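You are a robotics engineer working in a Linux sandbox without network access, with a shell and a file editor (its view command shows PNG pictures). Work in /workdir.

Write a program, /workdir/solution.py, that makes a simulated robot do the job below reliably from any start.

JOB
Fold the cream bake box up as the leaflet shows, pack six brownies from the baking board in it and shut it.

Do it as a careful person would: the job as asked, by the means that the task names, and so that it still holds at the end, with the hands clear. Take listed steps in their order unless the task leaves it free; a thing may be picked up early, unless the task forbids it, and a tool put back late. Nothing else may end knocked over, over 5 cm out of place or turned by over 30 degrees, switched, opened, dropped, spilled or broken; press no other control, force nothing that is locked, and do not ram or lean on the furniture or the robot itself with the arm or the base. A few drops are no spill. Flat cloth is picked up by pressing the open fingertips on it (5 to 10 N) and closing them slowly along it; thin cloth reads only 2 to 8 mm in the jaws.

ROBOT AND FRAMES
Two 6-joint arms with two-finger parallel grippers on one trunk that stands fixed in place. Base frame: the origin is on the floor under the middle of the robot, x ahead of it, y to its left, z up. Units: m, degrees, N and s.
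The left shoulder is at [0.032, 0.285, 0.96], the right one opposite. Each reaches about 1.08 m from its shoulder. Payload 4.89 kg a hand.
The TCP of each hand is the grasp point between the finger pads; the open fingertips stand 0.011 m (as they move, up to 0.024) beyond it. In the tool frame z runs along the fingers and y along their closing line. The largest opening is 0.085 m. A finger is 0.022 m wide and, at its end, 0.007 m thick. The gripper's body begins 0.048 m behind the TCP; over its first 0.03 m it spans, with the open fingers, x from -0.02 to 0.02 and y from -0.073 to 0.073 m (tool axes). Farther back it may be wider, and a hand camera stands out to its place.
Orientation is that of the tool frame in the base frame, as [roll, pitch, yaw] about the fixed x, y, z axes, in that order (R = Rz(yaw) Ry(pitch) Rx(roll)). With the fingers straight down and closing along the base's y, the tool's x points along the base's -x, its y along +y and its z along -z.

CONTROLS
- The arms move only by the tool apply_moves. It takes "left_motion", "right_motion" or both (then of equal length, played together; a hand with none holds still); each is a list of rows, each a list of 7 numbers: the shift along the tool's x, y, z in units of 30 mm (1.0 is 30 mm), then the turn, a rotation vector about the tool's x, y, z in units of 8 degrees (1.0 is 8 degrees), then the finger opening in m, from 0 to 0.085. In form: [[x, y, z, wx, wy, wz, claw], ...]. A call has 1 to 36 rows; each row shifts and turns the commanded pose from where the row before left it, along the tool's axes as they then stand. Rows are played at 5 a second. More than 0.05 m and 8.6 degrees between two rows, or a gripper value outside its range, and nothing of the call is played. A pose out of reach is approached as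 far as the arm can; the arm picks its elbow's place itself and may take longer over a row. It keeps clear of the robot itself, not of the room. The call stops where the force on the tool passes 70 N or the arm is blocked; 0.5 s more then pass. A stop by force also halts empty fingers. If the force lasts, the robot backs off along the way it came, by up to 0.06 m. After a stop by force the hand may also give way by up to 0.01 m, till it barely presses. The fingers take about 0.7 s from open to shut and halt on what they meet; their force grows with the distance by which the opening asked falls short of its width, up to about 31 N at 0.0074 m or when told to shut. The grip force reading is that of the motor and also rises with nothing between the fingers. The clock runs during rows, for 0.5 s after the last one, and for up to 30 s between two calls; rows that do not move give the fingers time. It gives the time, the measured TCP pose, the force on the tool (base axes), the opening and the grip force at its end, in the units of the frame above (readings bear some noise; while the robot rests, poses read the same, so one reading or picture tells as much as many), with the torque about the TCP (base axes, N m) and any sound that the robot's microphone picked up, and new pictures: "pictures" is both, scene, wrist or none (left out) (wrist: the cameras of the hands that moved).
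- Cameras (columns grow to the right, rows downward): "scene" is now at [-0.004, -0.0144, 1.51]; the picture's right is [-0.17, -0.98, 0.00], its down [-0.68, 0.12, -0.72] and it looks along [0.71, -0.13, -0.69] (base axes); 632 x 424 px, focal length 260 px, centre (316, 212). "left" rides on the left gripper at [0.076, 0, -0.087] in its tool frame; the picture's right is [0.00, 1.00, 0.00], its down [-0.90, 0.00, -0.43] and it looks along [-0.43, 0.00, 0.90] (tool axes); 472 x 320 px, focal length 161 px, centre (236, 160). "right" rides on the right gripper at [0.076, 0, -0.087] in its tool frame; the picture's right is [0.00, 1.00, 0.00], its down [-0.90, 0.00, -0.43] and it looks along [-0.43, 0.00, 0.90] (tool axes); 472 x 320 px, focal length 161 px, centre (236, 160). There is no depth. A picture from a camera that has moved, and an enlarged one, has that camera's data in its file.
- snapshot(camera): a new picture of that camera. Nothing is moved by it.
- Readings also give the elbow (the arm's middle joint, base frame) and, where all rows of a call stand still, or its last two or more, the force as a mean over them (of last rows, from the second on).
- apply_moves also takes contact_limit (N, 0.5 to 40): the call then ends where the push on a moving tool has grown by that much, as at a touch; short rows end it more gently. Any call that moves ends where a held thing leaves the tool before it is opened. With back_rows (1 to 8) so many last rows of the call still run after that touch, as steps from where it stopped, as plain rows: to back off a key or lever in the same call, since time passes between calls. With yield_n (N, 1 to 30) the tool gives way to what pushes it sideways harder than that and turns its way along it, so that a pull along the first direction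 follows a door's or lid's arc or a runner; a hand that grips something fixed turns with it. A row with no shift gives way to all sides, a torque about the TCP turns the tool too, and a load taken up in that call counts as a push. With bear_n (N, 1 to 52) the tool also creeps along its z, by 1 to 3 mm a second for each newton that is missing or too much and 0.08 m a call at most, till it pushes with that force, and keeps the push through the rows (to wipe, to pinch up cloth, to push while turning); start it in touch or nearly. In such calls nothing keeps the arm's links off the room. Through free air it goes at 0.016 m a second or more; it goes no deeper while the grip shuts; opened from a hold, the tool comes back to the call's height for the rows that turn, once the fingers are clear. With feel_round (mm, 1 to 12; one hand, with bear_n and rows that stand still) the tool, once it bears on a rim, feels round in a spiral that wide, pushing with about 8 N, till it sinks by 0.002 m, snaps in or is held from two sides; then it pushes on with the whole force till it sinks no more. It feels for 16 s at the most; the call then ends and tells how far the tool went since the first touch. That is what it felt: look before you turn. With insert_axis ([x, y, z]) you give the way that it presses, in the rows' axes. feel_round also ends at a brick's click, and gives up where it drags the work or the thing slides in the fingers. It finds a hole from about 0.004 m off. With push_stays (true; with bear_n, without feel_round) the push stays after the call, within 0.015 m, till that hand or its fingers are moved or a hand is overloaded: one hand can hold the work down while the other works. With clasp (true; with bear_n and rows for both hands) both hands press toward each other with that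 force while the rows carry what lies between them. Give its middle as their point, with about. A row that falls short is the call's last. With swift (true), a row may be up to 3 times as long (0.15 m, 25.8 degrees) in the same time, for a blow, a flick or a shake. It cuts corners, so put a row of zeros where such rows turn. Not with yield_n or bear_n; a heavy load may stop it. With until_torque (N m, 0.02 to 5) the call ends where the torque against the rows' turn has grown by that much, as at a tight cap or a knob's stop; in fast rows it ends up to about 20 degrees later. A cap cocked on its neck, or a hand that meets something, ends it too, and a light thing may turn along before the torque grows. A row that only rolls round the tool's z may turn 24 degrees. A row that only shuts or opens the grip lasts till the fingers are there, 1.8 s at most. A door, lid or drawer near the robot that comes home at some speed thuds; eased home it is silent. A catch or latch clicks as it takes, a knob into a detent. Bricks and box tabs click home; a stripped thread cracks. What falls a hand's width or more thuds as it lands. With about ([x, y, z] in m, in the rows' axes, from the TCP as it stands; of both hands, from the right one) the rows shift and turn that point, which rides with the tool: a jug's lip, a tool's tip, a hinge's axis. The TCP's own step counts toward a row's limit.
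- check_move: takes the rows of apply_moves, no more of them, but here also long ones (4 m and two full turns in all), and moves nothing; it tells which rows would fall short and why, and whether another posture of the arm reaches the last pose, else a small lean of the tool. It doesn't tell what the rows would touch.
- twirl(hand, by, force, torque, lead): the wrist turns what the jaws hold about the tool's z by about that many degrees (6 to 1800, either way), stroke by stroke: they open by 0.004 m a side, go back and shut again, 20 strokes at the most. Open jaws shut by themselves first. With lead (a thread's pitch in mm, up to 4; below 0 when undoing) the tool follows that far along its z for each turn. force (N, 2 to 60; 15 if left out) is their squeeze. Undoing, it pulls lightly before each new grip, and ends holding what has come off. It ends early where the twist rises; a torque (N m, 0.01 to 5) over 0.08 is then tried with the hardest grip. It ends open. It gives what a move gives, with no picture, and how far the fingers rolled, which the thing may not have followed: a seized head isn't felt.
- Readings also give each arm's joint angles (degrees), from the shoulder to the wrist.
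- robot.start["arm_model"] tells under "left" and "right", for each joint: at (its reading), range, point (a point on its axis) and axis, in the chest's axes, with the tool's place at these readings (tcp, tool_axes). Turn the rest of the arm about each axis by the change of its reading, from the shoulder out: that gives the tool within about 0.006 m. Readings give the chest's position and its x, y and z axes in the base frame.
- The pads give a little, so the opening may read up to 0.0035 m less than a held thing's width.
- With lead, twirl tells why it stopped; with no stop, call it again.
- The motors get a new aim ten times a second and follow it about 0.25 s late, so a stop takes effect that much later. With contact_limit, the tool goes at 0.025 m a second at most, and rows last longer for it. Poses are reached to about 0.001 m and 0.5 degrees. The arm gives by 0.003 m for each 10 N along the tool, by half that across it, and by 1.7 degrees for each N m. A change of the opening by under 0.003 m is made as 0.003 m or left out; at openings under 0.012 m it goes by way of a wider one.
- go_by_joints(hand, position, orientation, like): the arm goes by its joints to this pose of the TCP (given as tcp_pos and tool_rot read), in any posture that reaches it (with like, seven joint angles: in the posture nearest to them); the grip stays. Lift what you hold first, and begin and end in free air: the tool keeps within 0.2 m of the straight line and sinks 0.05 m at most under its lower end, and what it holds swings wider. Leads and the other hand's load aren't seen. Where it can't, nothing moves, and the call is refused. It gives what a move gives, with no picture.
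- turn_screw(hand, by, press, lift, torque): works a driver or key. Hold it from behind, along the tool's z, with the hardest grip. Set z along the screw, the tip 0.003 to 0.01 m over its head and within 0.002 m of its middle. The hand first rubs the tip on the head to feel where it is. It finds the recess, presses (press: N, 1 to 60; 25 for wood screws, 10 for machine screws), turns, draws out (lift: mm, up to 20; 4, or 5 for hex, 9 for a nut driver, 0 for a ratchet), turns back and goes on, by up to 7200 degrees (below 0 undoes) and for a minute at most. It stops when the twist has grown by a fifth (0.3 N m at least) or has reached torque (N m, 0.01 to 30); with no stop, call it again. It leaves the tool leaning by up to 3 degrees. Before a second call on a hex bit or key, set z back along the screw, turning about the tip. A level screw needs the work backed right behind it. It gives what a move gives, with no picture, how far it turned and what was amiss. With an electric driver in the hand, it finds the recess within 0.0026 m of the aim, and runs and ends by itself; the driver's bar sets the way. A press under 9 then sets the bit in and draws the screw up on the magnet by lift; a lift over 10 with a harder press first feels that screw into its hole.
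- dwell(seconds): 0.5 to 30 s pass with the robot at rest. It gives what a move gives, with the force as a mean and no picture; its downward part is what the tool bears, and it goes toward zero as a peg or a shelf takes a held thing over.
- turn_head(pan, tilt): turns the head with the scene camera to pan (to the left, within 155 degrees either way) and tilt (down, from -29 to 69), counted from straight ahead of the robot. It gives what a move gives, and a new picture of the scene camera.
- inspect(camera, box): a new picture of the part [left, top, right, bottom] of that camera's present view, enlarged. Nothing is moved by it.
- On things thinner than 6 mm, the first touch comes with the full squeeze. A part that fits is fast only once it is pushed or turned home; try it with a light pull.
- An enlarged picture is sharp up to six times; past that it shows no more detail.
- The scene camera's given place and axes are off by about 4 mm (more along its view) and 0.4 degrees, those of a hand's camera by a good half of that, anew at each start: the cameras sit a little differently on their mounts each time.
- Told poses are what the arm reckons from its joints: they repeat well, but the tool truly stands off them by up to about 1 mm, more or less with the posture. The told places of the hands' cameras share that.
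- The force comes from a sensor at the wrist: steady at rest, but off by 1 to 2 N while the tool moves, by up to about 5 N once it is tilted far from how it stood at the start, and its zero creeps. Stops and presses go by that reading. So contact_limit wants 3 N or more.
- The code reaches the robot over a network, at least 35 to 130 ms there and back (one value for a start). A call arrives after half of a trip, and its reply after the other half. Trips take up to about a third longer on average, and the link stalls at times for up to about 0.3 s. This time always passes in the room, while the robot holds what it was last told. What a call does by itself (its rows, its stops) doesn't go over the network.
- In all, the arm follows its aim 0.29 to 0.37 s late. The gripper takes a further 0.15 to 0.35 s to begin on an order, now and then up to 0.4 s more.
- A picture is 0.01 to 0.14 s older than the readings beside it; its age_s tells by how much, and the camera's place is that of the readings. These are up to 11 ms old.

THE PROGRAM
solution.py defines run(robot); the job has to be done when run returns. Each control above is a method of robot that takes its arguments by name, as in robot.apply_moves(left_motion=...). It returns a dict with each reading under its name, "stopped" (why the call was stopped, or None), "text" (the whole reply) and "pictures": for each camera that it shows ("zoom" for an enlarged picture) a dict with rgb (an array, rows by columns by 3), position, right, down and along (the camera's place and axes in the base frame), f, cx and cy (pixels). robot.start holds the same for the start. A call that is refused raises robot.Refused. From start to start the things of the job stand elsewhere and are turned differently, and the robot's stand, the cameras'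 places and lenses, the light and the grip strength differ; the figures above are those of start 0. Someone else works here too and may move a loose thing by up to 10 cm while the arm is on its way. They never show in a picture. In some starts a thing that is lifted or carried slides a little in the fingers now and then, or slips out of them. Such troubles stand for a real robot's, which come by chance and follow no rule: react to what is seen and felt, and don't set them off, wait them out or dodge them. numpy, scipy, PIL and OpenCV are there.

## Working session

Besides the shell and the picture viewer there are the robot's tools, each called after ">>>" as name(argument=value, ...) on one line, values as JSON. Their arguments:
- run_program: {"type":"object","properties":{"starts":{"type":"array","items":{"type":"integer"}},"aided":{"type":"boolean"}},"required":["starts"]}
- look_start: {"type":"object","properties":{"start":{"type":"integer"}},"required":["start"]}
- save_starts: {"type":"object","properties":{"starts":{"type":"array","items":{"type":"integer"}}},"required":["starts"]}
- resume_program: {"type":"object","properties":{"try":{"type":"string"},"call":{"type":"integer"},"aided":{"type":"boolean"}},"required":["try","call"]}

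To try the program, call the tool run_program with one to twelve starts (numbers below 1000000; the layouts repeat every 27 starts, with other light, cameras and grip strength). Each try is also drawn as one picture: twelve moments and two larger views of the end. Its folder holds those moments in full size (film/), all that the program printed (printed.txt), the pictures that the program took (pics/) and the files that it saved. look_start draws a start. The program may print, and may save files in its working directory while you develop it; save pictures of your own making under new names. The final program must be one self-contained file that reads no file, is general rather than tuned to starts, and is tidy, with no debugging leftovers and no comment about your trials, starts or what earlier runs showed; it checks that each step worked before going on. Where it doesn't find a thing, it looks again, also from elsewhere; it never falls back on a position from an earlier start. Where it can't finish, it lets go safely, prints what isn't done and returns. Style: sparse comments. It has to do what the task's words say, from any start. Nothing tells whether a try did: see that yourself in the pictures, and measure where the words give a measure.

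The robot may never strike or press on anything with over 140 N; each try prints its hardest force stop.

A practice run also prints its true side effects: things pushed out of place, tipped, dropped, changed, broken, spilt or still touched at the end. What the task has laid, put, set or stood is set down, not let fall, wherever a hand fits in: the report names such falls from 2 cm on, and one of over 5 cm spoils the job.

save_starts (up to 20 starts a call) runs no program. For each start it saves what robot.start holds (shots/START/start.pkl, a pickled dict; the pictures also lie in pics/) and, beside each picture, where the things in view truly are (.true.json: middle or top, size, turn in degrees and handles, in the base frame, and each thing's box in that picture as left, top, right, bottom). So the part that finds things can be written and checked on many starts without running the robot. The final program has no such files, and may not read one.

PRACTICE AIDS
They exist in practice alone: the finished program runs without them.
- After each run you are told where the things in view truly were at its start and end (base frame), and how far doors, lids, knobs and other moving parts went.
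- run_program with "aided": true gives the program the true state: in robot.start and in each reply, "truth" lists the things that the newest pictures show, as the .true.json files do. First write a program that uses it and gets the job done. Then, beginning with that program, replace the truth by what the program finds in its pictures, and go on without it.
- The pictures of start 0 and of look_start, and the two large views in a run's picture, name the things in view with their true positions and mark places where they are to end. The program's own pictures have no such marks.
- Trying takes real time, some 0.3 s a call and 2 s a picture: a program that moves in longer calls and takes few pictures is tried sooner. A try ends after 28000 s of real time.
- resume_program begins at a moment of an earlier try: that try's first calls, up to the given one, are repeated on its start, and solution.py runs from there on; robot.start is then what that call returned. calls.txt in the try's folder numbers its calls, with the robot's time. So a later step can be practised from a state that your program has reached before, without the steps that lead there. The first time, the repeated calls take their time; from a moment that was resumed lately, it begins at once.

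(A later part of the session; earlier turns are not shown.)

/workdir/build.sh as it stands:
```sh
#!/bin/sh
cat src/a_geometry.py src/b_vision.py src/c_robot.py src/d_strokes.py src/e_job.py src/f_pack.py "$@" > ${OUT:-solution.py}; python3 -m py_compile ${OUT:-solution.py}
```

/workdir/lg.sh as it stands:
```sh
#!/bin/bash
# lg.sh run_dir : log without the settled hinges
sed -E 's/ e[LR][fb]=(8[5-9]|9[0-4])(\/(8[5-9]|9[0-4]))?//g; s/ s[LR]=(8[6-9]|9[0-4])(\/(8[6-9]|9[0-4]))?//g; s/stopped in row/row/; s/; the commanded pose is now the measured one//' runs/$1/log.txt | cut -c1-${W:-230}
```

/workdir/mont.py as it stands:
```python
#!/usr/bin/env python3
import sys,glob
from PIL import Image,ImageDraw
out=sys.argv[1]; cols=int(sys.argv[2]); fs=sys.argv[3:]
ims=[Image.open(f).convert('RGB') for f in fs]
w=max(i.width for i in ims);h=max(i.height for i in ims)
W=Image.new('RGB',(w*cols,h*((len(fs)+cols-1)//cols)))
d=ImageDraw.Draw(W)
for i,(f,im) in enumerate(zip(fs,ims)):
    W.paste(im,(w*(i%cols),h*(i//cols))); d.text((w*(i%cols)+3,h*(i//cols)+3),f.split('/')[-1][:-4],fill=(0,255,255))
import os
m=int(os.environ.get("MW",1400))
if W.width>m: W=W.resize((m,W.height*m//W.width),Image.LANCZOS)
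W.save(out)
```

>>> run_program(starts=[0,1,3,5,8,12,14,17,20,22], aided=true)

```text
start 0: the program ran to its end; ended at 836 s after 387 calls; force stops 0; side effects: none; picture: runs/041_start0/film.png
truly, at the start (base frame, m): cream bake box middle [0.768, 0.037, 0.741], turned 31.0 degrees; brownie middle [0.967, -0.33, 0.761], turned -132.0 degrees; cream bake box inside top [0.767, 0.038, 0.743], turned 31.0 degrees; brownie middle [0.855, -0.33, 0.761], turned -134.0 degrees; brownie middle [0.845, -0.218, 0.761], turned -132.0 degrees; brownie middle [0.794, -0.274, 0.761], turned -137.0 degrees; brownie middle [0.906, -0.274, 0.761], turned -132.0 degrees; brownie middle [0.916, -0.386, 0.761], turned -129.0 degrees; cream bake box back wall middle [0.708, 0.138, 0.741], turned to -0.0 degrees (shut 90.0, open 0.0); cream bake box lid middle [0.651, 0.234, 0.741], turned to -0.0 degrees (shut 90.0, open 0.0); cream bake box left back ear middle [0.612, 0.08, 0.741], turned to 0.0 degrees (shut 90.0, open 0.0); cream bake box left lid wing middle [0.562, 0.184, 0.741], turned to 0.0 degrees (shut 90.0, open 0.0); cream bake box right lid wing middle [0.737, 0.289, 0.741], turned to 0.0 degrees (shut 90.0, open 0.0); cream bake box right back ear middle [0.805, 0.194, 0.741], turned to 0.0 degrees (shut 90.0, open 0.0); cream bake box lid flap middle [0.596, 0.326, 0.741], turned to 0.0 degrees (shut 90.0, open 0.0); cream bake box left side middle [0.672, -0.021, 0.741], turned to 0.0 degrees (shut 90.0, open 0.0)
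truly, at the end (base frame, m): cream bake box middle [0.739, 0.042, 0.741], turned 92.0 degrees
truly, parts that move: cream bake box back wall turns from 90 (shut) to 0 (open) degrees: -0 at the start, -0.1 to 38.1 on the way, 38.1 at the end; cream bake box lid turns from 90 (shut) to 0 (open) degrees: -0 at the start, -0.9 to 91.7 on the way, 91.7 at the end; cream bake box left back ear turns from 90 (shut) to 0 (open) degrees: 0 at the start, -50.6 to 90 on the way, 90 at the end; cream bake box left lid wing turns from 90 (shut) to 0 (open) degrees: 0 at the start, 0 to 94.4 on the way, 88 at the end; cream bake box right lid wing turns from 90 (shut) to 0 (open) degrees: 0 at the start, 0 to 92.6 on the way, 87.9 at the end; cream bake box right back ear turns from 90 (shut) to 0 (open) degrees: 0 at the start, -63.3 to 89.4 on the way, 89.4 at the end; cream bake box lid flap turns from 90 (shut) to 0 (open) degrees: 0 at the start, 0 to 146.7 on the way, 88.8 at the end; cream bake box left side turns from 90 (shut) to 0 (open) degrees: 0 at the start, 0 to 152.7 on the way, 89.9 at the end

start 1: the program ran to its end; ended at 251 s after 150 calls; force stops 0; side effects: none; picture: runs/041_start1/film.png
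truly, at the start (base frame, m): cream bake box middle [0.807, 0.224, 0.741], turned -10.0 degrees; brownie middle [0.87, -0.2, 0.761], turned -120.0 degrees; cream bake box inside top [0.807, 0.225, 0.743], turned -10.0 degrees; brownie middle [0.796, -0.161, 0.761], turned -123.0 degrees; brownie middle [0.832, -0.094, 0.761], turned -118.0 degrees; brownie middle [0.905, -0.133, 0.761], turned -118.0 degrees; brownie middle [0.943, -0.239, 0.761], turned -115.0 degrees; brownie middle [0.979, -0.172, 0.761], turned -118.0 degrees; cream bake box left side middle [0.696, 0.244, 0.741], turned to 0.0 degrees (shut 90.0, open 0.0); cream bake box left back ear middle [0.718, 0.359, 0.741], turned to 0.0 degrees (shut 90.0, open 0.0); cream bake box left front ear middle [0.675, 0.129, 0.741], turned to -0.0 degrees (shut 90.0, open 0.0); cream bake box back wall middle [0.828, 0.339, 0.741], turned to -0.0 degrees (shut 90.0, open 0.0); cream bake box front wall middle [0.785, 0.108, 0.741], turned to -0.0 degrees (shut 90.0, open 0.0); cream bake box wall top middle [0.78, 0.08, 0.741], turned to -0.0 degrees (shut 90.0, open 0.0); cream bake box left lid wing middle [0.749, 0.471, 0.741], turned to 0.0 degrees (shut 90.0, open 0.0); cream bake box inner wall middle [0.775, 0.052, 0.741], turned to 0.0 degrees (shut 90.0, open 0.0)
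truly, at the end (base frame, m): cream bake box middle [0.734, 0.226, 0.742], turned -14.0 degrees; brownie middle [0.87, -0.2, 0.761], turned -120.0 degrees; cream bake box inside top [0.734, 0.228, 0.743], turned -14.0 degrees; brownie middle [0.796, -0.161, 0.761], turned -123.0 degrees; brownie middle [0.832, -0.094, 0.761], turned -118.0 degrees; brownie middle [0.905, -0.133, 0.761], turned -118.0 degrees; brownie middle [0.943, -0.239, 0.761], turned -115.0 degrees; brownie middle [0.979, -0.172, 0.761], turned -118.0 degrees; cream bake box left lid wing middle [0.693, 0.477, 0.742], turned to 0.0 degrees (shut 90.0, open 0.0); cream bake box left back ear middle [0.656, 0.36, 0.763], turned to -40.4 degrees (shut 90.0, open 0.0); cream bake box lid flap middle [0.818, 0.552, 0.742], turned to 0.0 degrees (shut 90.0, open 0.0); cream bake box lid middle [0.791, 0.448, 0.741], turned to 0.0 degrees (shut 90.0, open 0.0); cream bake box left side middle [0.646, 0.249, 0.767], turned to 79.9 degrees (shut 90.0, open 0.0); cream bake box back wall middle [0.763, 0.34, 0.741], turned to -0.0 degrees (shut 90.0, open 0.0)
truly, parts that move: cream bake box left side turns from 90 (shut) to 0 (open) degrees: 0 at the start, 0 to 159.6 on the way, 79.9 at the end; cream bake box left back ear turns from 90 (shut) to 0 (open) degrees: 0 at the start, -73.7 to 0 on the way, -40.4 at the end; cream bake box left front ear turns from 90 (shut) to 0 (open) degrees: -0 at the start, -73.8 to -0 on the way, -40.4 at the end; cream bake box back wall turns from 90 (shut) to 0 (open) degrees: -0 at the start, -0 to -0 on the way, -0 at the end; cream bake box front wall turns from 90 (shut) to 0 (open) degrees: -0 at the start, -0 to -0 on the way, 0 at the end; cream bake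 box wall top turns from 90 (shut) to 0 (open) degrees: -0 at the start, -0 to -0 on the way, -0 at the end; cream bake box left lid wing turns from 90 (shut) to 0 (open) degrees: 0 at the start, 0 to 0 on the way, 0 at the end; cream bake box inner wall turns from 90 (shut) to 0 (open) degrees: 0 at the start, 0 to 0 on the way, -0 at the end

start 3: the program ran to its end; ended at 450 s after 183 calls; force stops 0; side effects: none; picture: runs/041_start3/film.png
truly, at the start (base frame, m): cream bake box middle [0.786, 0.222, 0.741], turned 18.0 degrees; brownie middle [0.729, -0.252, 0.761], turned -165.0 degrees; cream bake box inside top [0.785, 0.224, 0.743], turned 18.0 degrees; brownie middle [0.77, -0.074, 0.761], turned -168.0 degrees; brownie middle [0.803, -0.237, 0.761], turned -168.0 degrees; brownie middle [0.712, -0.171, 0.761], turned -170.0 degrees; brownie middle [0.695, -0.09, 0.761], turned -173.0 degrees; brownie middle [0.786, -0.155, 0.761], turned -168.0 degrees; cream bake box left side middle [0.679, 0.187, 0.741], turned to 0.0 degrees (shut 90.0, open 0.0); cream bake box left back ear middle [0.643, 0.298, 0.741], turned to 0.0 degrees (shut 90.0, open 0.0); cream bake box left front ear middle [0.716, 0.076, 0.741], turned to -0.0 degrees (shut 90.0, open 0.0); cream bake box back wall middle [0.749, 0.334, 0.741], turned to -0.0 degrees (shut 90.0, open 0.0); cream bake box left lid wing middle [0.616, 0.411, 0.741], turned to 0.0 degrees (shut 90.0, open 0.0); baking board middle [0.749, -0.163, 0.745], turned -168.0 degrees; cream bake box front wall middle [0.823, 0.111, 0.741], turned to -0.0 degrees (shut 90.0, open 0.0); cream bake box wall top middle [0.832, 0.083, 0.741], turned to -0.0 degrees (shut 90.0,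 open 0.0)
truly, at the end (base frame, m): cream bake box middle [0.766, 0.1, 0.741], turned 0.0 degrees; brownie middle [0.729, -0.252, 0.761], turned -165.0 degrees; cream bake box inside top [0.766, 0.102, 0.743], turned 0.0 degrees; brownie middle [0.77, -0.074, 0.761], turned -168.0 degrees; brownie middle [0.803, -0.237, 0.761], turned -168.0 degrees; brownie middle [0.712, -0.171, 0.761], turned -170.0 degrees; brownie middle [0.695, -0.09, 0.761], turned -173.0 degrees; brownie middle [0.786, -0.155, 0.761], turned -168.0 degrees; cream bake box lid flap middle [0.765, 0.437, 0.742], turned to 0.0 degrees (shut 90.0, open 0.0); cream bake box left lid wing middle [0.664, 0.332, 0.742], turned to 0.0 degrees (shut 90.0, open 0.0); cream bake box lid middle [0.766, 0.329, 0.741], turned to 0.0 degrees (shut 90.0, open 0.0)
truly, parts that move: cream bake box left side turns from 90 (shut) to 0 (open) degrees: 0 at the start, 0 to 153.1 on the way, 89.9 at the end; cream bake box left back ear turns from 90 (shut) to 0 (open) degrees: 0 at the start, -51.9 to 88.2 on the way, 88.1 at the end; cream bake box left front ear turns from 90 (shut) to 0 (open) degrees: -0 at the start, -52 to 92.9 on the way, 89.6 at the end; cream bake box back wall turns from 90 (shut) to 0 (open) degrees: -0 at the start, -0.3 to 0.1 on the way, -0.2 at the end; cream bake box left lid wing turns from 90 (shut) to 0 (open) degrees: 0 at the start, 0 to 0 on the way, 0 at the end; cream bake box front wall turns from 90 (shut) to 0 (open) degrees: -0 at the start, -0.1 to 90.6 on the way, 89.6 at the end; cream bake box wall top turns from 90 (shut) to 0 (open) degrees: -0 at the start, -0 to 97 on the way, 70.3 at the end; cream bake box lid flap turns from 90 (shut) to 0 (open)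 degrees: 0 at the start, 0 to 0 on the way, 0 at the end

start 5: the program ran to its end; ended at 480 s after 218 calls; force stops 0; side effects: bake box is still touched; picture: runs/041_start5/film.png
truly, at the start (base frame, m): cream bake box middle [0.763, 0.232, 0.741], turned -10.0 degrees; brownie middle [0.891, -0.125, 0.761], turned -9.0 degrees; cream bake box inside top [0.764, 0.233, 0.743], turned -10.0 degrees; brownie middle [0.952, -0.219, 0.761], turned -11.0 degrees; brownie middle [0.966, -0.137, 0.761], turned -6.0 degrees; brownie middle [0.864, -0.288, 0.761], turned -10.0 degrees; brownie middle [0.939, -0.301, 0.761], turned -14.0 degrees; brownie middle [0.877, -0.207, 0.761], turned -9.0 degrees; cream bake box left front ear middle [0.632, 0.136, 0.741], turned to -0.0 degrees (shut 90.0, open 0.0); cream bake box left side middle [0.653, 0.251, 0.741], turned to 0.0 degrees (shut 90.0, open 0.0); cream bake box front wall middle [0.743, 0.116, 0.741], turned to -0.0 degrees (shut 90.0, open 0.0); cream bake box wall top middle [0.738, 0.088, 0.741], turned to -0.0 degrees (shut 90.0, open 0.0); cream bake box inner wall middle [0.733, 0.06, 0.741], turned to 0.0 degrees (shut 90.0, open 0.0); baking board middle [0.915, -0.213, 0.745], turned -9.0 degrees; cream bake box left back ear middle [0.674, 0.366, 0.741], turned to 0.0 degrees (shut 90.0, open 0.0)
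truly, at the end (base frame, m): cream bake box middle [0.638, 0.082, 0.741], turned -91.0 degrees; brownie middle [0.891, -0.125, 0.761], turned -9.0 degrees; cream bake box inside top [0.64, 0.081, 0.743], turned -91.0 degrees; brownie middle [0.952, -0.219, 0.761], turned -11.0 degrees; brownie middle [0.966, -0.137, 0.761], turned -6.0 degrees; brownie middle [0.864, -0.288, 0.761], turned -10.0 degrees; brownie middle [0.939, -0.301, 0.761], turned -14.0 degrees; brownie middle [0.877, -0.207, 0.761], turned -9.0 degrees; cream bake box left side middle [0.639, 0.169, 0.767], turned to 88.9 degrees (shut 90.0, open 0.0); cream bake box left back ear middle [0.728, 0.139, 0.768], turned to 87.7 degrees (shut 90.0, open 0.0); cream bake box right back ear middle [0.726, 0.022, 0.767], turned to 88.4 degrees (shut 90.0, open 0.0); cream bake box back wall middle [0.755, 0.08, 0.742], turned to 0.0 degrees (shut 90.0, open 0.0); cream bake box right side middle [0.637, -0.005, 0.767], turned to 89.4 degrees (shut 90.0, open 0.0); cream bake box inner wall middle [0.553, 0.083, 0.768], turned to 98.2 degrees (shut 90.0, open 0.0); cream bake box wall top middle [0.55, 0.083, 0.793], turned to 80.9 degrees (shut 90.0, open 0.0); cream bake box front wall middle [0.546, 0.083, 0.767], turned to 89.5 degrees (shut 90.0, open 0.0)
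truly, parts that move: cream bake box left front ear turns from 90 (shut) to 0 (open) degrees: -0 at the start, -32.4 to 99.4 on the way, 90.2 at the end; cream bake box left side turns from 90 (shut) to 0 (open) degrees: 0 at the start, 0 to 148.1 on the way, 88.9 at the end; cream bake box front wall turns from 90 (shut) to 0 (open) degrees: -0 at the start, -0.1 to 90.8 on the way, 89.5 at the end; cream bake box wall top turns from 90 (shut) to 0 (open) degrees: -0 at the start, -0 to 97.1 on the way, 80.9 at the end; cream bake box inner wall turns from 90 (shut) to 0 (open) degrees: 0 at the start, 0 to 101.3 on the way, 98.2 at the end; cream bake box left back ear turns from 90 (shut) to 0 (open) degrees: 0 at the start, -32.4 to 89.1 on the way, 87.7 at the end; cream bake box left lid wing turns from 90 (shut) to 0 (open) degrees: 0 at the start, 0 to 0 on the way, 0 at the end; cream bake box lid flap turns from 90 (shut) to 0 (open) degrees: 0 at the start, 0 to 0 on the way, 0 at the end

start 8: the program ran to its end; ended at 75 s after 54 calls; force stops 0; side effects: none; picture: runs/041_start8/film.png
truly, at the start (base frame, m): cream bake box middle [0.803, 0.248, 0.741], turned -30.0 degrees; brownie middle [0.839, -0.112, 0.761], turned -172.0 degrees; cream bake box inside top [0.803, 0.25, 0.743], turned -30.0 degrees; brownie middle [0.789, -0.288, 0.761], turned -168.0 degrees; brownie middle [0.776, -0.206, 0.761], turned -174.0 degrees; brownie middle [0.852, -0.195, 0.761], turned -171.0 degrees; brownie middle [0.864, -0.277, 0.761], turned -172.0 degrees; brownie middle [0.764, -0.124, 0.761], turned -176.0 degrees; cream bake box left front ear middle [0.647, 0.202, 0.741], turned to -0.0 degrees (shut 90.0, open 0.0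); cream bake box left side middle [0.705, 0.304, 0.741], turned to 0.0 degrees (shut 90.0, open 0.0); baking board middle [0.814, -0.2, 0.745], turned -172.0 degrees; cream bake box front wall middle [0.744, 0.147, 0.741], turned to -0.0 degrees (shut 90.0, open 0.0); cream bake box wall top middle [0.73, 0.122, 0.741], turned to -0.0 degrees (shut 90.0, open 0.0); cream bake box inner wall middle [0.716, 0.097, 0.741], turned to 0.0 degrees (shut 90.0, open 0.0); cream bake box left back ear middle [0.764, 0.405, 0.741], turned to 0.0 degrees (shut 90.0, open 0.0)
truly, at the end (base frame, m): cream bake box middle [0.803, 0.248, 0.741], turned -30.0 degrees; brownie middle [0.839, -0.112, 0.761], turned -172.0 degrees; cream bake box inside top [0.803, 0.25, 0.743], turned -30.0 degrees; brownie middle [0.789, -0.288, 0.761], turned -168.0 degrees; brownie middle [0.776, -0.206, 0.761], turned -174.0 degrees; brownie middle [0.852, -0.195, 0.761], turned -171.0 degrees; brownie middle [0.864, -0.277, 0.761], turned -172.0 degrees; brownie middle [0.764, -0.124, 0.761], turned -176.0 degrees; cream bake box left back ear middle [0.764, 0.405, 0.741], turned to 0.0 degrees (shut 90.0, open 0.0); cream bake box left lid wing middle [0.83, 0.501, 0.741], turned to 0.0 degrees (shut 90.0, open 0.0); cream bake box left side middle [0.705, 0.304, 0.741], turned to 0.0 degrees (shut 90.0, open 0.0)
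truly, parts that move: cream bake box left front ear turns from 90 (shut) to 0 (open) degrees: -0 at the start, -0 to -0 on the way, -0 at the end; cream bake box left side turns from 90 (shut) to 0 (open) degrees: 0 at the start, 0 to 0 on the way, 0 at the end; cream bake box front wall turns from 90 (shut) to 0 (open) degrees: -0 at the start, -0 to -0 on the way, -0 at the end; cream bake box wall top turns from 90 (shut) to 0 (open) degrees: -0 at the start, -0 to -0 on the way, -0 at the end; cream bake box inner wall turns from 90 (shut) to 0 (open) degrees: 0 at the start, 0 to 0 on the way, 0 at the end; cream bake box left back ear turns from 90 (shut) to 0 (open) degrees: 0 at the start, 0 to 0 on the way, 0 at the end; cream bake box left lid wing turns from 90 (shut) to 0 (open) degrees: 0 at the start, 0 to 0 on the way, 0 at the end; cream bake box right side turns from 90 (shut) to 0 (open) degrees: 0 at the start, 0 to 0 on the way, 0 at the end

start 12: the program ran to its end; ended at 875 s after 394 calls; force stops 0; side effects: none; picture: runs/041_start12/film.png
truly, at the start (base frame, m): cream bake box middle [0.865, 0.316, 0.741], turned 24.0 degrees; brownie middle [0.89, -0.079, 0.761], turned -38.0 degrees; cream bake box inside top [0.864, 0.318, 0.743], turned 24.0 degrees; brownie middle [0.779, -0.092, 0.761], turned -41.0 degrees; brownie middle [0.724, -0.155, 0.761], turned -41.0 degrees; brownie middle [0.836, -0.141, 0.761], turned -43.0 degrees; brownie middle [0.833, -0.029, 0.761], turned -41.0 degrees; brownie middle [0.782, -0.204, 0.761], turned -45.0 degrees; cream bake box left back ear middle [0.715, 0.378, 0.741], turned to 0.0 degrees (shut 90.0, open 0.0); cream bake box left side middle [0.762,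 0.271, 0.741], turned to 0.0 degrees (shut 90.0, open 0.0); cream bake box left lid wing middle [0.677, 0.488, 0.741], turned to 0.0 degrees (shut 90.0, open 0.0); cream bake box left front ear middle [0.81, 0.164, 0.741], turned to -0.0 degrees (shut 90.0, open 0.0); cream bake box back wall middle [0.817, 0.424, 0.741], turned to -0.0 degrees (shut 90.0, open 0.0); baking board middle [0.807, -0.117, 0.745], turned -41.0 degrees; cream bake box lid middle [0.772, 0.526, 0.741], turned to 0.0 degrees (shut 90.0, open 0.0); cream bake box front wall middle [0.912, 0.209, 0.741], turned to -0.0 degrees (shut 90.0, open 0.0)
truly, at the end (base frame, m): cream bake box middle [0.742, 0.143, 0.741], turned 90.0 degrees; brownie middle [0.793, 0.109, 0.754], turned -1.0 degrees; cream bake box inside top [0.74, 0.143, 0.743], turned 90.0 degrees; brownie middle [0.795, 0.176, 0.754], turned 0.0 degrees; brownie middle [0.743, 0.179, 0.754], turned -1.0 degrees; brownie middle [0.742, 0.112, 0.754], turned 0.0 degrees
truly, parts that move: cream bake box left back ear turns from 90 (shut) to 0 (open) degrees: 0 at the start, -51 to 90 on the way, 90 at the end; cream bake box left side turns from 90 (shut) to 0 (open) degrees: 0 at the start, 0 to 152.8 on the way, 89.3 at the end; cream bake box left lid wing turns from 90 (shut) to 0 (open) degrees: 0 at the start, 0 to 94.5 on the way, 87.9 at the end; cream bake box left front ear turns from 90 (shut) to 0 (open) degrees: -0 at the start, -51 to 96.4 on the way, 89.6 at the end; cream bake box back wall turns from 90 (shut) to 0 (open) degrees: -0 at the start, -0.1 to 90.5 on the way, 90.5 at the end; cream bake box lid turns from 90 (shut) to 0 (open) degrees: 0 at the start, -1.3 to 90.5 on the way, 90.5 at the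 end; cream bake box front wall turns from 90 (shut) to 0 (open) degrees: -0 at the start, -0.2 to 90.7 on the way, 89.4 at the end; cream bake box lid flap turns from 90 (shut) to 0 (open) degrees: 0 at the start, 0 to 151.2 on the way, 90.9 at the end

start 14: the program ran to its end; ended at 1049 s after 504 calls; force stops 0; side effects: none; picture: runs/041_start14/film.png
truly, at the start (base frame, m): cream bake box middle [0.835, 0.19, 0.741], turned -34.0 degrees; brownie middle [0.553, 0.002, 0.761], turned 171.0 degrees; cream bake box inside top [0.836, 0.192, 0.743], turned -34.0 degrees; brownie middle [0.617, -0.169, 0.761], turned 176.0 degrees; brownie middle [0.623, -0.086, 0.761], turned 176.0 degrees; brownie middle [0.547, -0.08, 0.761], turned 174.0 degrees; brownie middle [0.629, -0.003, 0.761], turned 176.0 degrees; brownie middle [0.541, -0.163, 0.761], turned 179.0 degrees; cream bake box left side middle [0.742, 0.252, 0.741], turned to 0.0 degrees (shut 90.0, open 0.0); cream bake box left front ear middle [0.677, 0.154, 0.741], turned to -0.0 degrees (shut 90.0, open 0.0); cream bake box left back ear middle [0.806, 0.35, 0.741], turned to 0.0 degrees (shut 90.0, open 0.0); baking board middle [0.585, -0.083, 0.745], turned 176.0 degrees; cream bake box front wall middle [0.77, 0.093, 0.741], turned to -0.0 degrees (shut 90.0, open 0.0); cream bake box back wall middle [0.9, 0.288, 0.741], turned to -0.0 degrees (shut 90.0, open 0.0); cream bake box wall top middle [0.754, 0.069, 0.741], turned to -0.0 degrees (shut 90.0, open 0.0); cream bake box left lid wing middle [0.879, 0.441, 0.741], turned to 0.0 degrees (shut 90.0, open 0.0)
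truly, at the end (base frame, m): cream bake box middle [0.676, 0.193, 0.741], turned 45.0 degrees; brownie middle [0.737, 0.181, 0.754], turned 134.0 degrees; cream bake box inside top [0.674, 0.194, 0.743], turned 45.0 degrees; brownie middle [0.689, 0.135, 0.754], turned 134.0 degrees; brownie middle [0.701, 0.217, 0.754], turned 134.0 degrees; brownie middle [0.652, 0.171, 0.754], turned 135.0 degrees; brownie middle [0.663, 0.257, 0.754], turned 135.0 degrees; brownie middle [0.617, 0.208, 0.754], turned 135.0 degrees; cream bake box lid flap middle [0.495, 0.374, 0.896], turned to 89.6 degrees (shut 90.0, open 0.0); cream bake box right lid wing middle [0.607, 0.4, 0.839], turned to 40.4 degrees (shut 90.0, open 0.0); cream bake box lid middle [0.534, 0.335, 0.826], turned to -0.2 degrees (shut 90.0, open 0.0); cream bake box left lid wing middle [0.47, 0.262, 0.839], turned to 42.1 degrees (shut 90.0, open 0.0); cream bake box right back ear middle [0.654, 0.297, 0.767], turned to 88.0 degrees (shut 90.0, open 0.0); cream bake box back wall middle [0.597, 0.272, 0.757], turned to 38.2 degrees (shut 90.0, open 0.0); cream bake box left back ear middle [0.572, 0.216, 0.766], turned to 88.4 degrees (shut 90.0, open 0.0)
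truly, parts that move: cream bake box left side turns from 90 (shut) to 0 (open) degrees: 0 at the start, 0 to 154 on the way, 91.3 at the end; cream bake box left front ear turns from 90 (shut) to 0 (open) degrees: -0 at the start, -55.3 to 93.5 on the way, 89.6 at the end; cream bake box left back ear turns from 90 (shut) to 0 (open) degrees: 0 at the start, -55.3 to 88.4 on the way, 88.4 at the end; cream bake box front wall turns from 90 (shut) to 0 (open) degrees: -0 at the start, -0.3 to 90.5 on the way, 89.4 at the end; cream bake box back wall turns from 90 (shut) to 0 (open) degrees: -0 at the start, -0.1 to 38.2 on the way, 38.2 at the end; cream bake box wall top turns from 90 (shut) to 0 (open) degrees: -0 at the start, -0 to 90.4 on the way, 89.6 at the end; cream bake box left lid wing turns from 90 (shut) to 0 (open) degrees: 0 at the start, 0 to 42.2 on the way, 42.1 at the end; cream bake box lid turns from 90 (shut) to 0 (open) degrees: 0 at the start, -1 to 13.6 on the way, -0.2 at the end

start 17: the program ran to its end; ended at 428 s after 163 calls; force stops 0; side effects: bake box is still touched; picture: runs/041_start17/film.png
truly, at the start (base frame, m): cream bake box middle [0.821, 0.234, 0.741], turned 14.0 degrees; brownie middle [0.858, -0.097, 0.761], turned 113.0 degrees; cream bake box inside top [0.821, 0.236, 0.743], turned 14.0 degrees; brownie middle [0.965, -0.131, 0.761], turned 115.0 degrees; brownie middle [0.89, -0.166, 0.761], turned 115.0 degrees; brownie middle [0.814, -0.2, 0.761], turned 115.0 degrees; brownie middle [0.933, -0.062, 0.761], turned 110.0 degrees; brownie middle [0.782, -0.131, 0.761], turned 118.0 degrees; cream bake box left side middle [0.712, 0.208, 0.741], turned to 0.0 degrees (shut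 90.0, open 0.0); cream bake box left back ear middle [0.685, 0.321, 0.741], turned to 0.0 degrees (shut 90.0, open 0.0); cream bake box left front ear middle [0.74, 0.094, 0.741], turned to -0.0 degrees (shut 90.0, open 0.0); cream bake box back wall middle [0.793, 0.348, 0.741], turned to -0.0 degrees (shut 90.0, open 0.0); cream bake box left lid wing middle [0.667, 0.436, 0.741], turned to 0.0 degrees (shut 90.0, open 0.0); cream bake box front wall middle [0.849, 0.12, 0.741], turned to -0.0 degrees (shut 90.0, open 0.0); cream bake box wall top middle [0.856, 0.092, 0.741], turned to -0.0 degrees (shut 90.0, open 0.0); cream bake box inner wall middle [0.863, 0.065, 0.741], turned to 0.0 degrees (shut 90.0, open 0.0)
truly, at the end (base frame, m): cream bake box middle [0.678, 0.167, 0.741], turned -92.0 degrees; brownie middle [0.858, -0.097, 0.761], turned 113.0 degrees; cream bake box inside top [0.68, 0.167, 0.743], turned -92.0 degrees; brownie middle [0.965, -0.131, 0.761], turned 115.0 degrees; brownie middle [0.89, -0.166, 0.761], turned 115.0 degrees; brownie middle [0.814, -0.2, 0.761], turned 115.0 degrees; brownie middle [0.933, -0.062, 0.761], turned 110.0 degrees; brownie middle [0.782, -0.131, 0.761], turned 118.0 degrees; cream bake box left back ear middle [0.775, 0.222, 0.768], turned to 77.9 degrees (shut 90.0, open 0.0); cream bake box left side middle [0.682, 0.254, 0.767], turned to 88.6 degrees (shut 90.0, open 0.0); cream bake box back wall middle [0.795, 0.162, 0.742], turned to 0.0 degrees (shut 90.0, open 0.0); cream bake box right back ear middle [0.765, 0.105, 0.768], turned to 87.9 degrees (shut 90.0, open 0.0); cream bake box right side middle [0.674, 0.08, 0.767], turned to 88.6 degrees (shut 90.0, open 0.0); cream bake box right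 front ear middle [0.586, 0.113, 0.768], turned to 86.3 degrees (shut 90.0, open 0.0); cream bake box inner wall middle [0.578, 0.171, 0.798], turned to 74.4 degrees (shut 90.0, open 0.0); cream bake box front wall middle [0.571, 0.171, 0.762], turned to 52.2 degrees (shut 90.0, open 0.0)
truly, parts that move: cream bake box left side turns from 90 (shut) to 0 (open) degrees: 0 at the start, 0 to 152.6 on the way, 88.6 at the end; cream bake box left back ear turns from 90 (shut) to 0 (open) degrees: 0 at the start, -50.1 to 89.5 on the way, 77.9 at the end; cream bake box left front ear turns from 90 (shut) to 0 (open) degrees: -0 at the start, -50.2 to 116.1 on the way, 88.7 at the end; cream bake box back wall turns from 90 (shut) to 0 (open) degrees: -0 at the start, -1.9 to -0 on the way, 0 at the end; cream bake box left lid wing turns from 90 (shut) to 0 (open) degrees: 0 at the start, 0 to 0 on the way, 0 at the end; cream bake box front wall turns from 90 (shut) to 0 (open) degrees: -0 at the start, -0.1 to 90.5 on the way, 52.2 at the end; cream bake box wall top turns from 90 (shut) to 0 (open) degrees: -0 at the start, -0 to 43.2 on the way, 30.8 at the end; cream bake box inner wall turns from 90 (shut) to 0 (open) degrees: 0 at the start, 0 to 130.4 on the way, 74.4 at the end

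start 20: the program ran to its end; ended at 438 s after 167 calls; force stops 0; side effects: bake box is still touched; picture: runs/041_start20/film.png
truly, at the start (base frame, m): cream bake box middle [0.795, 0.206, 0.741], turned -11.0 degrees; brownie middle [0.856, -0.061, 0.761], turned -45.0 degrees; cream bake box inside top [0.796, 0.207, 0.743], turned -11.0 degrees; brownie middle [0.798, -0.12, 0.761], turned -44.0 degrees; brownie middle [0.852, -0.173, 0.761], turned -47.0 degrees; brownie middle [0.794, -0.233, 0.761], turned -49.0 degrees; brownie middle [0.91, -0.114, 0.761], turned -42.0 degrees; brownie middle [0.74, -0.179, 0.761], turned -45.0 degrees; cream bake box left back ear middle [0.708, 0.342, 0.741], turned to 0.0 degrees (shut 90.0, open 0.0); cream bake box left side middle [0.685, 0.228, 0.741], turned to 0.0 degrees (shut 90.0, open 0.0); cream bake box back wall middle [0.818, 0.321, 0.741], turned to -0.0 degrees (shut 90.0, open 0.0); cream bake box left lid wing middle [0.741, 0.454, 0.741], turned to 0.0 degrees (shut 90.0, open 0.0); cream bake box lid middle [0.84, 0.43, 0.741], turned to 0.0 degrees (shut 90.0, open 0.0); cream bake box left front ear middle [0.663, 0.112, 0.741], turned to -0.0 degrees (shut 90.0, open 0.0); cream bake box right back ear middle [0.928, 0.298, 0.741], turned to 0.0 degrees (shut 90.0, open 0.0); cream bake box front wall middle [0.772, 0.091, 0.741], turned to -0.0 degrees (shut 90.0, open 0.0)
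truly, at the end (base frame, m): cream bake box middle [0.637, 0.142, 0.741], turned -91.0 degrees; brownie middle [0.856, -0.061, 0.761], turned -45.0 degrees; cream bake box inside top [0.639, 0.142, 0.743], turned -91.0 degrees; brownie middle [0.798, -0.12, 0.761], turned -44.0 degrees; brownie middle [0.852, -0.173, 0.761], turned -47.0 degrees; brownie middle [0.794, -0.233, 0.761], turned -49.0 degrees; brownie middle [0.91, -0.114, 0.761], turned -42.0 degrees; brownie middle [0.74, -0.179, 0.761], turned -45.0 degrees; cream bake box left back ear middle [0.728, 0.198, 0.767], turned to 88.1 degrees (shut 90.0, open 0.0); cream bake box left side middle [0.639, 0.228, 0.767], turned to 90.6 degrees (shut 90.0, open 0.0); cream bake box right back ear middle [0.725, 0.082, 0.767], turned to 87.9 degrees (shut 90.0, open 0.0); cream bake box back wall middle [0.755, 0.139, 0.742], turned to 0.0 degrees (shut 90.0, open 0.0); cream bake box right side middle [0.635, 0.055, 0.767], turned to 89.3 degrees (shut 90.0, open 0.0); cream bake box inner wall middle [0.553, 0.144, 0.769], turned to 101.7 degrees (shut 90.0, open 0.0); cream bake box wall top middle [0.549, 0.144, 0.793], turned to 77.3 degrees (shut 90.0, open 0.0); cream bake box front wall middle [0.546, 0.144, 0.767], turned to 89.6 degrees (shut 90.0, open 0.0)
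truly, parts that move: cream bake box left back ear turns from 90 (shut) to 0 (open) degrees: 0 at the start, -72.4 to 88.2 on the way, 88.1 at the end; cream bake box left side turns from 90 (shut) to 0 (open) degrees: 0 at the start, 0 to 159.2 on the way, 90.6 at the end; cream bake box back wall turns from 90 (shut) to 0 (open) degrees: -0 at the start, -0.1 to -0 on the way, 0 at the end; cream bake box left lid wing turns from 90 (shut) to 0 (open) degrees: 0 at the start, 0 to 0 on the way, 0 at the end; cream bake box lid turns from 90 (shut) to 0 (open) degrees: 0 at the start, 0 to 0 on the way, -0 at the end; cream bake box left front ear turns from 90 (shut) to 0 (open) degrees: -0 at the start, -72.5 to 90 on the way, 90 at the end; cream bake box right back ear turns from 90 (shut) to 0 (open) degrees: 0 at the start, -54.5 to 88.9 on the way, 87.9 at the end; cream bake box front wall turns from 90 (shut) to 0 (open) degrees: -0 at the start, -0 to 90.5 on the way, 89.6 at the end

start 22: the program ran to its end; ended at 967 s after 441 calls; force stops 0; side effects: none; picture: runs/041_start22/film.png
truly, at the start (base frame, m): cream bake box middle [0.864, 0.19, 0.741], turned 8.0 degrees; brownie middle [0.753, -0.312, 0.761], turned 162.0 degrees; cream bake box inside top [0.863, 0.192, 0.743], turned 8.0 degrees; brownie middle [0.882, -0.184, 0.761], turned 159.0 degrees; brownie middle [0.782, -0.234, 0.761], turned 157.0 degrees; brownie middle [0.853, -0.261, 0.761], turned 159.0 degrees; brownie middle [0.824, -0.339, 0.761], turned 159.0 degrees; brownie middle [0.811, -0.157, 0.761], turned 155.0 degrees; cream bake box left side middle [0.752, 0.175, 0.741], turned to 0.0 degrees (shut 90.0, open 0.0); cream bake box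 left front ear middle [0.768, 0.059, 0.741], turned to -0.0 degrees (shut 90.0, open 0.0); baking board middle [0.818, -0.248, 0.745], turned 159.0 degrees; cream bake box left back ear middle [0.737, 0.291, 0.741], turned to 0.0 degrees (shut 90.0, open 0.0); cream bake box front wall middle [0.879, 0.074, 0.741], turned to -0.0 degrees (shut 90.0, open 0.0); cream bake box wall top middle [0.883, 0.045, 0.741], turned to -0.0 degrees (shut 90.0, open 0.0); cream bake box inner wall middle [0.887, 0.017, 0.741], turned to 0.0 degrees (shut 90.0, open 0.0)
truly, at the end (base frame, m): cream bake box middle [0.792, 0.043, 0.741], turned 90.0 degrees
truly, parts that move: cream bake box left side turns from 90 (shut) to 0 (open) degrees: 0 at the start, 0 to 150.7 on the way, 89.5 at the end; cream bake box left front ear turns from 90 (shut) to 0 (open) degrees: -0 at the start, -43.2 to 105.1 on the way, 89.6 at the end; cream bake box left back ear turns from 90 (shut) to 0 (open) degrees: 0 at the start, -43.1 to 90 on the way, 90 at the end; cream bake box front wall turns from 90 (shut) to 0 (open) degrees: -0 at the start, -0.1 to 91 on the way, 89.4 at the end; cream bake box wall top turns from 90 (shut) to 0 (open) degrees: -0 at the start, -0 to 97.2 on the way, 91.7 at the end; cream bake box inner wall turns from 90 (shut) to 0 (open) degrees: 0 at the start, 0 to 102.6 on the way, 87.5 at the end; cream bake box left lid wing turns from 90 (shut) to 0 (open) degrees: 0 at the start, 0 to 96.6 on the way, 87.9 at the end; cream bake box lid flap turns from 90 (shut) to 0 (open) degrees: 0 at the start, 0 to 148.8 on the way, 89.7 at the end
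```

```bash
cd /workdir
cat > ex.sh <<'EOF'
#!/bin/bash
# ex.sh RUN : the exceptions in the logs of a run
for d in $(ls -d runs/$1_start* | sort -t t -k3 -n); do echo "--- ${d#runs/}: $(tail -1 $d/log.txt)"; grep -E "trying again|STOP|Error|check |! " $d/log.txt | grep -vE "hand\): left$|heard: [a-z ,]*click[a-z ,]*$" | cut -c1-${W:-150} | head -${N:-8}; done
EOF
bash ex.sh 041
```

```text
--- 041_start0: == end #387 t=836 real=1239
--- 041_start1: == end #150 t=251 real=340
   #123 ! stopped in row 2 (left hand): the force on the tool changed by as much as was asked; the commanded pose now lies on the row's line, as far a
moving the box: stopped in row 2 (left hand): the force on the tool changed by as much as was asked; the commanded pose now lies on the row's line, as
moving the box: the wall is not between the fingers; trying again
moving the box: the wall is not between the fingers; trying again
moving the box: the wall is not between the fingers; trying again
STOP fold_sides Trouble('moving the box did not work')
--- 041_start3: == end #183 t=450 real=647
STOP seat_front Trouble('locking the front wall did not work')
--- 041_start5: == end #218 t=479 real=721
STOP fold_front Trouble('rolling the front wall did not work')
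--- 041_start8: == end #54 t=74 real=118
STOP survey Trouble('the box is not to be seen')
--- 041_start12: == end #394 t=875 real=1318
--- 041_start14: == end #504 t=1049 real=1501
rolling the front wall: the box is not to be seen; trying again
rolling the front wall: the box does not stay in place; trying again
tucking the wings in: the box has been moved; trying again
tucking the wings in: the box has been moved; trying again
tucking the wings in: the box has been moved; trying again
tucking the wings in: the box has been moved; trying again
STOP shut Trouble('tucking the wings in did not work')
--- 041_start17: == end #163 t=428 real=679
STOP fold_front Trouble('rolling the front wall did not work')
--- 041_start20: == end #167 t=437 real=656
STOP fold_front Trouble('rolling the front wall did not work')
--- 041_start22: == end #441 t=967 real=1466
   #345 ! stopped in row 7 (right hand): the force on the tool changed by as much as was asked; the commanded pose now lies on the row's line, as far 
STOP shut Trouble('shutting the lid did not work')
```

```bash
cd /workdir && echo S1; W=170 bash lg.sh 041_start1 | sed -n '/== 1/,$p' | grep -v "left$" | sed -n 4,17p;  echo S8; W=120 bash lg.sh 041_start8 | head -14; for s in 3 5 17 20; do echo S$s;  W=150 bash lg.sh 041_start$s | sed -n '/== 3/,$p' | grep -v here | tail -n +4 | cut -c1-150| head -14; done
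```

```text
S1
  #94 t=124 find_box e=(-0.8,0.3,0.2) sup=0.94/192
  #98 t=132 here e=(-0.9,0.2,0.1) sup=0.95/183 d=0.2
   #100 force {'r': [-2, -3, 25]}
  #101 t=137 here e=(-0.8,0.5,0.1) sup=0.92/165 d=0.2
   #104 force {'l': [-6, 4, 10]}
  #107 t=160 find_box e=(-0.3,0.2,0.3) sup=0.83/119 sL=45/88 eLf=-6 eLb=-26
  #107 t=160 find_box e=(-0.3,0.2,0.3) sup=0.89/111 sL=43/88 eLf=0 eLb=0
   #110 force {'l': [-6, 3, 12]}
  #113 t=183 find_box e=(-1.5,0.3,0.1) sup=0.83/189 sL=120/94 eLf=-4 eLb=-17
  #113 t=183 find_box e=(-1.5,0.3,0.1) sup=0.81/193 sL=120/94 eLf=-4 eLb=7
  #122 t=200 here e=(-0.9,0.1,0.2) sup=0.74/199 d=0.6
   #123 ! row 2 (left hand): the force on the tool changed by as much as was asked; the commanded pose now lies on the row's line, as far along as the tool got
moving the box: row 2 (left hand): the force on the tool changed by as much as was asked; the commanded pose now lies on the row's line, as far along as the tool got; try
  #126 t=208 find_box e=(-0.9,0.3,0.2) sup=0.84/223 sL=119/94 eLf=-5 eLb=-17/-40
S8
== 0 survey #0 t=0 real=0
  #3 t=2 find_box e=(-7.0,-22.7,0.5) sup=0.46/228
  #6 t=5 find_box e=(-6.9,-22.9,0.5) sup=0.45/228
  #8 t=5 find_box e=(-6.9,-22.8,0.5) sup=0.46/228
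  #13 t=14 find_box e=(-0.8,0.6,0.6) sup=0.50/468
  #18 t=25 find_box e=(-5.9,-4.2,-0.9) sup=0.32/445
  #21 t=28 find_box e=(-3.5,-23.7,0.6) sup=0.46/228
  #24 t=30 find_box e=(-3.5,-23.8,0.6) sup=0.47/228
  #26 t=30 find_box e=(-3.5,-23.8,0.6) sup=0.47/228
  #31 t=39 find_box e=(-1.0,0.2,0.5) sup=0.48/451
  #36 t=50 find_box e=(-2.7,-6.2,-0.3) sup=0.42/445
  #39 t=52 find_box e=(-9.0,-18.5,0.4) sup=0.44/226
  #42 t=54 find_box e=(-9.0,-18.6,0.4) sup=0.44/226
  #44 t=54 find_box e=(-9.0,-18.5,0.4) sup=0.43/226
S3
   #124 force {'r': [-4, 1, 5]}
  #127 t=300 find_box e=(0.6,0.6,0.3) sup=0.94/197 front=34/37 top=58 sL=78/79 sR=80/78
  #127 t=300 find_box e=(0.7,0.6,0.3) sup=0.76/200 front=45/37 top=1 sL=78/79 sR=80/78
   #130 force {'r': [-7, 2, 9]}
   #131 ! row 17 (right hand): left
  #134 t=327 find_box e=(-0.1,0.9,0.3) sup=0.98/167 front=49/51 top=18 inner=53
  #134 t=327 find_box e=(0.9,0.7,0.5) sup=0.94/168 front=50/51 top=58 inner=1 sR=84/89
   #137 ! row 36 (right hand): left
  #140 t=354 find_box e=(-0.6,0.7,0.1) sup=0.84/185 front=87/90 top=92/70 inner=99/108
  #140 t=354 find_box e=(-0.4,0.7,0.2) sup=0.87/156 front=86/90 top=38/70 inner=53/108
== 4 seat_front #140 t=354 real=545
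   #141 ! row 2 (left hand): left
  #155 t=385 find_box  sup=0.98/253 front=88 top=92 inner=99
  #162 t=401 find_box  sup=0.96/263
S5
  #193 t=379 find_box e=(0.6,-0.3,0.1) sup=0.81/217 front=31/35 top=61 sL=79/80 sR=80/80
  #193 t=379 find_box e=(0.7,-0.3,0.2) sup=0.76/195 front=44/35 top=0 sL=79/80 sR=81/80
   #196 force {'r': [-14, 2, 22]}
   #197 ! row 22 (right hand): left
  #200 t=405 find_box e=(0.5,-0.2,0.1) sup=0.89/186 front=50/51 top=17 inner=52
  #200 t=405 find_box e=(-0.3,-0.3,-0.0) sup=0.94/139 front=50/51 top=60 inner=-0 sR=83/89
   #203 ! row 31 (right hand): left
  #206 t=430 find_box e=(0.8,-0.4,0.3) sup=0.78/192 front=81/90 top=92/79 inner=99/100
  #206 t=430 find_box e=(1.2,-0.3,0.3) sup=0.87/162 front=74/90 top=34/79 inner=53/100
   #209 ! heard: click, click
   #209 force {'r': [-5, 1, 4]}
  #212 t=455 find_box e=(0.5,-0.5,0.0) sup=0.78/191 front=81/90 top=92/80 inner=99/99
  #212 t=455 find_box e=(1.0,-0.4,0.1) sup=0.86/162 front=76/90 top=34/80 inner=49/99
  #218 t=479 find_box e=(1.2,-0.6,0.2) sup=0.77/210 front=78/90 top=88/81 inner=103/98
S17
  #127 t=283 find_box e=(-0.5,-0.4,-0.1) sup=0.82/225 front=35/37 top=47 sL=77/77 sR=84/86 eRf=84/86
  #127 t=283 find_box e=(-0.3,-0.7,-0.1) sup=0.81/222 front=43/37 top=1 sL=76/77 sR=84/86 eRf=84/86
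   #130 force {'r': [1, 1, 33]}
  #133 t=307 find_box e=(-2.5,-0.8,-0.7) sup=0.74/179 front=62/51 top=91 inner=98/85/78
  #133 t=307 find_box e=(-0.3,-1.5,-0.2) sup=0.70/219 front=100/51 top=50 inner=0 sL=84/85/78 sR=85/86 eRf=84/86
  #139 t=332 find_box e=(-1.6,-0.9,-0.3) sup=0.80/176 front=62/52 top=91 inner=99/78
  #139 t=332 find_box e=(-0.4,-1.0,-0.0) sup=0.78/198 front=55/52 top=7 inner=4/78 sR=84/88 eRf=84/86
   #142 force {'r': [-10, 0, 12]}
  #145 t=356 find_box e=(-0.3,-0.5,0.1) sup=0.78/198 front=55/52 top=7 inner=4/78 sR=84/89 eRf=84/86
  #145 t=356 find_box e=(-0.3,-0.5,0.1) sup=0.79/197 front=55/52 top=7 inner=4/78 sR=85/89 eRf=84/86
  #151 t=380 find_box e=(-1.5,-0.6,-0.3) sup=0.80/176 front=62/52 top=91 inner=99/78
  #151 t=380 find_box e=(-0.4,-1.1,-0.0) sup=0.88/178 front=75/52 top=7 inner=5/78 sR=84/89 eRf=84/87
   #154 force {'r': [-8, 2, 10]}
  #157 t=404 find_box e=(-0.5,-0.3,-0.1) sup=0.79/196 front=55/52 top=7 inner=5/78 sR=84/89 eRf=84/86
S20
  #142 t=334 find_box e=(1.4,-0.1,0.2) sup=0.67/203 front=34/38 top=47 sL=79/80 sR=78/77
  #142 t=334 find_box e=(1.6,-0.1,0.3) sup=0.75/198 front=45/38 top=1 sL=79/80 sR=79/77
   #145 force {'r': [-2, 3, 6]}
   #146 ! row 15 (right hand): left
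  #149 t=360 find_box e=(0.8,0.3,0.0) sup=0.90/188 front=49/51 top=18 inner=53
  #149 t=360 find_box e=(1.7,0.4,0.2) sup=0.81/134 front=48/51 top=107 inner=0 sR=79/90
   #152 force {'r': [-6, 0, 5]}
  #155 t=387 find_box e=(1.8,0.3,0.1) sup=0.72/206 front=57 top=91 inner=100/44
  #155 t=387 find_box e=(1.4,0.2,0.1) sup=0.67/178 front=49 top=20 inner=53/44
   #158 ! row 31 (right hand): left
  #161 t=412 find_box e=(1.0,0.1,0.2) sup=0.64/163 front=88/89 top=-0/71 inner=95/103
  #161 t=412 find_box e=(1.7,0.2,0.3) sup=0.57/180 front=53/89 top=91/71 inner=100/103
  #167 t=437 find_box e=(1.8,0.1,0.3) sup=0.61/192 front=81/90 top=42/77 inner=100/102
  #167 t=437 find_box e=(1.2,0.1,0.2) sup=0.66/164 front=87/90 top=-1/77 inner=94/102
```

```bash
cd /workdir && cat ov.py | head -40; python3 ov.py 041_start1:107 041_start1:113 041_start8:3 041_start5:206 041_start20:161 041_start17:133
```

```text
# ov.py run n [n...] : overlay of the fitted card on the picture of call n
import sys,os,pickle,json,glob
os.system('OUT=/tmp/s.py sh build.sh'); exec(open('/tmp/s.py').read())
def load(run,n):
    D=[d for d in pickle.load(open(f'runs/{run}/dump.pkl','rb')) if d['n']==n][-1]
    calls=[int(l.split()[0]) for l in open(f'runs/{run}/calls.txt') if 'inspect' in l or 'snapshot' in l]
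    files=sorted([p for p in glob.glob(f'runs/{run}/pics/*.png') if '/000_' not in p],key=lambda p:int(os.path.basename(p).split('_')[0]))
    f=files[calls.index(n)-len(calls)]
    data=json.load(open(f[:-4]+'.json')); data['rgb']=cv2.imread(f)[:,:,::-1]
    return D,data,Picture(data,D['mounts']['scene'],D['solids'])
def draw(data,pic,state):
    im=cv2.resize(data['rgb'][:,:,::-1],None,fx=1.5,fy=1.5)
    ch,px,out,pitch=CARD.edges(state,pic); off,found=find_edges(pic,card_look,px,out,pitch,2.5)
    for p,f in zip(px,found): cv2.circle(im,tuple(((p+.5)*1.5).astype(int).tolist()),2,(0,200,0) if f else (255,0,255),-1)
    return im
if __name__=='__main__':
    fs=[]
    for a in sys.argv[1:]:
        run,n=a.split(':'); D,data,pic=load(run,int(n)); fs.append(f'/tmp/ov{len(fs)}.png'); cv2.imwrite(fs[-1],draw(data,pic,D['state']))
    os.system('python3 mont.py pics/m.png 2 '+' '.join(fs))
```

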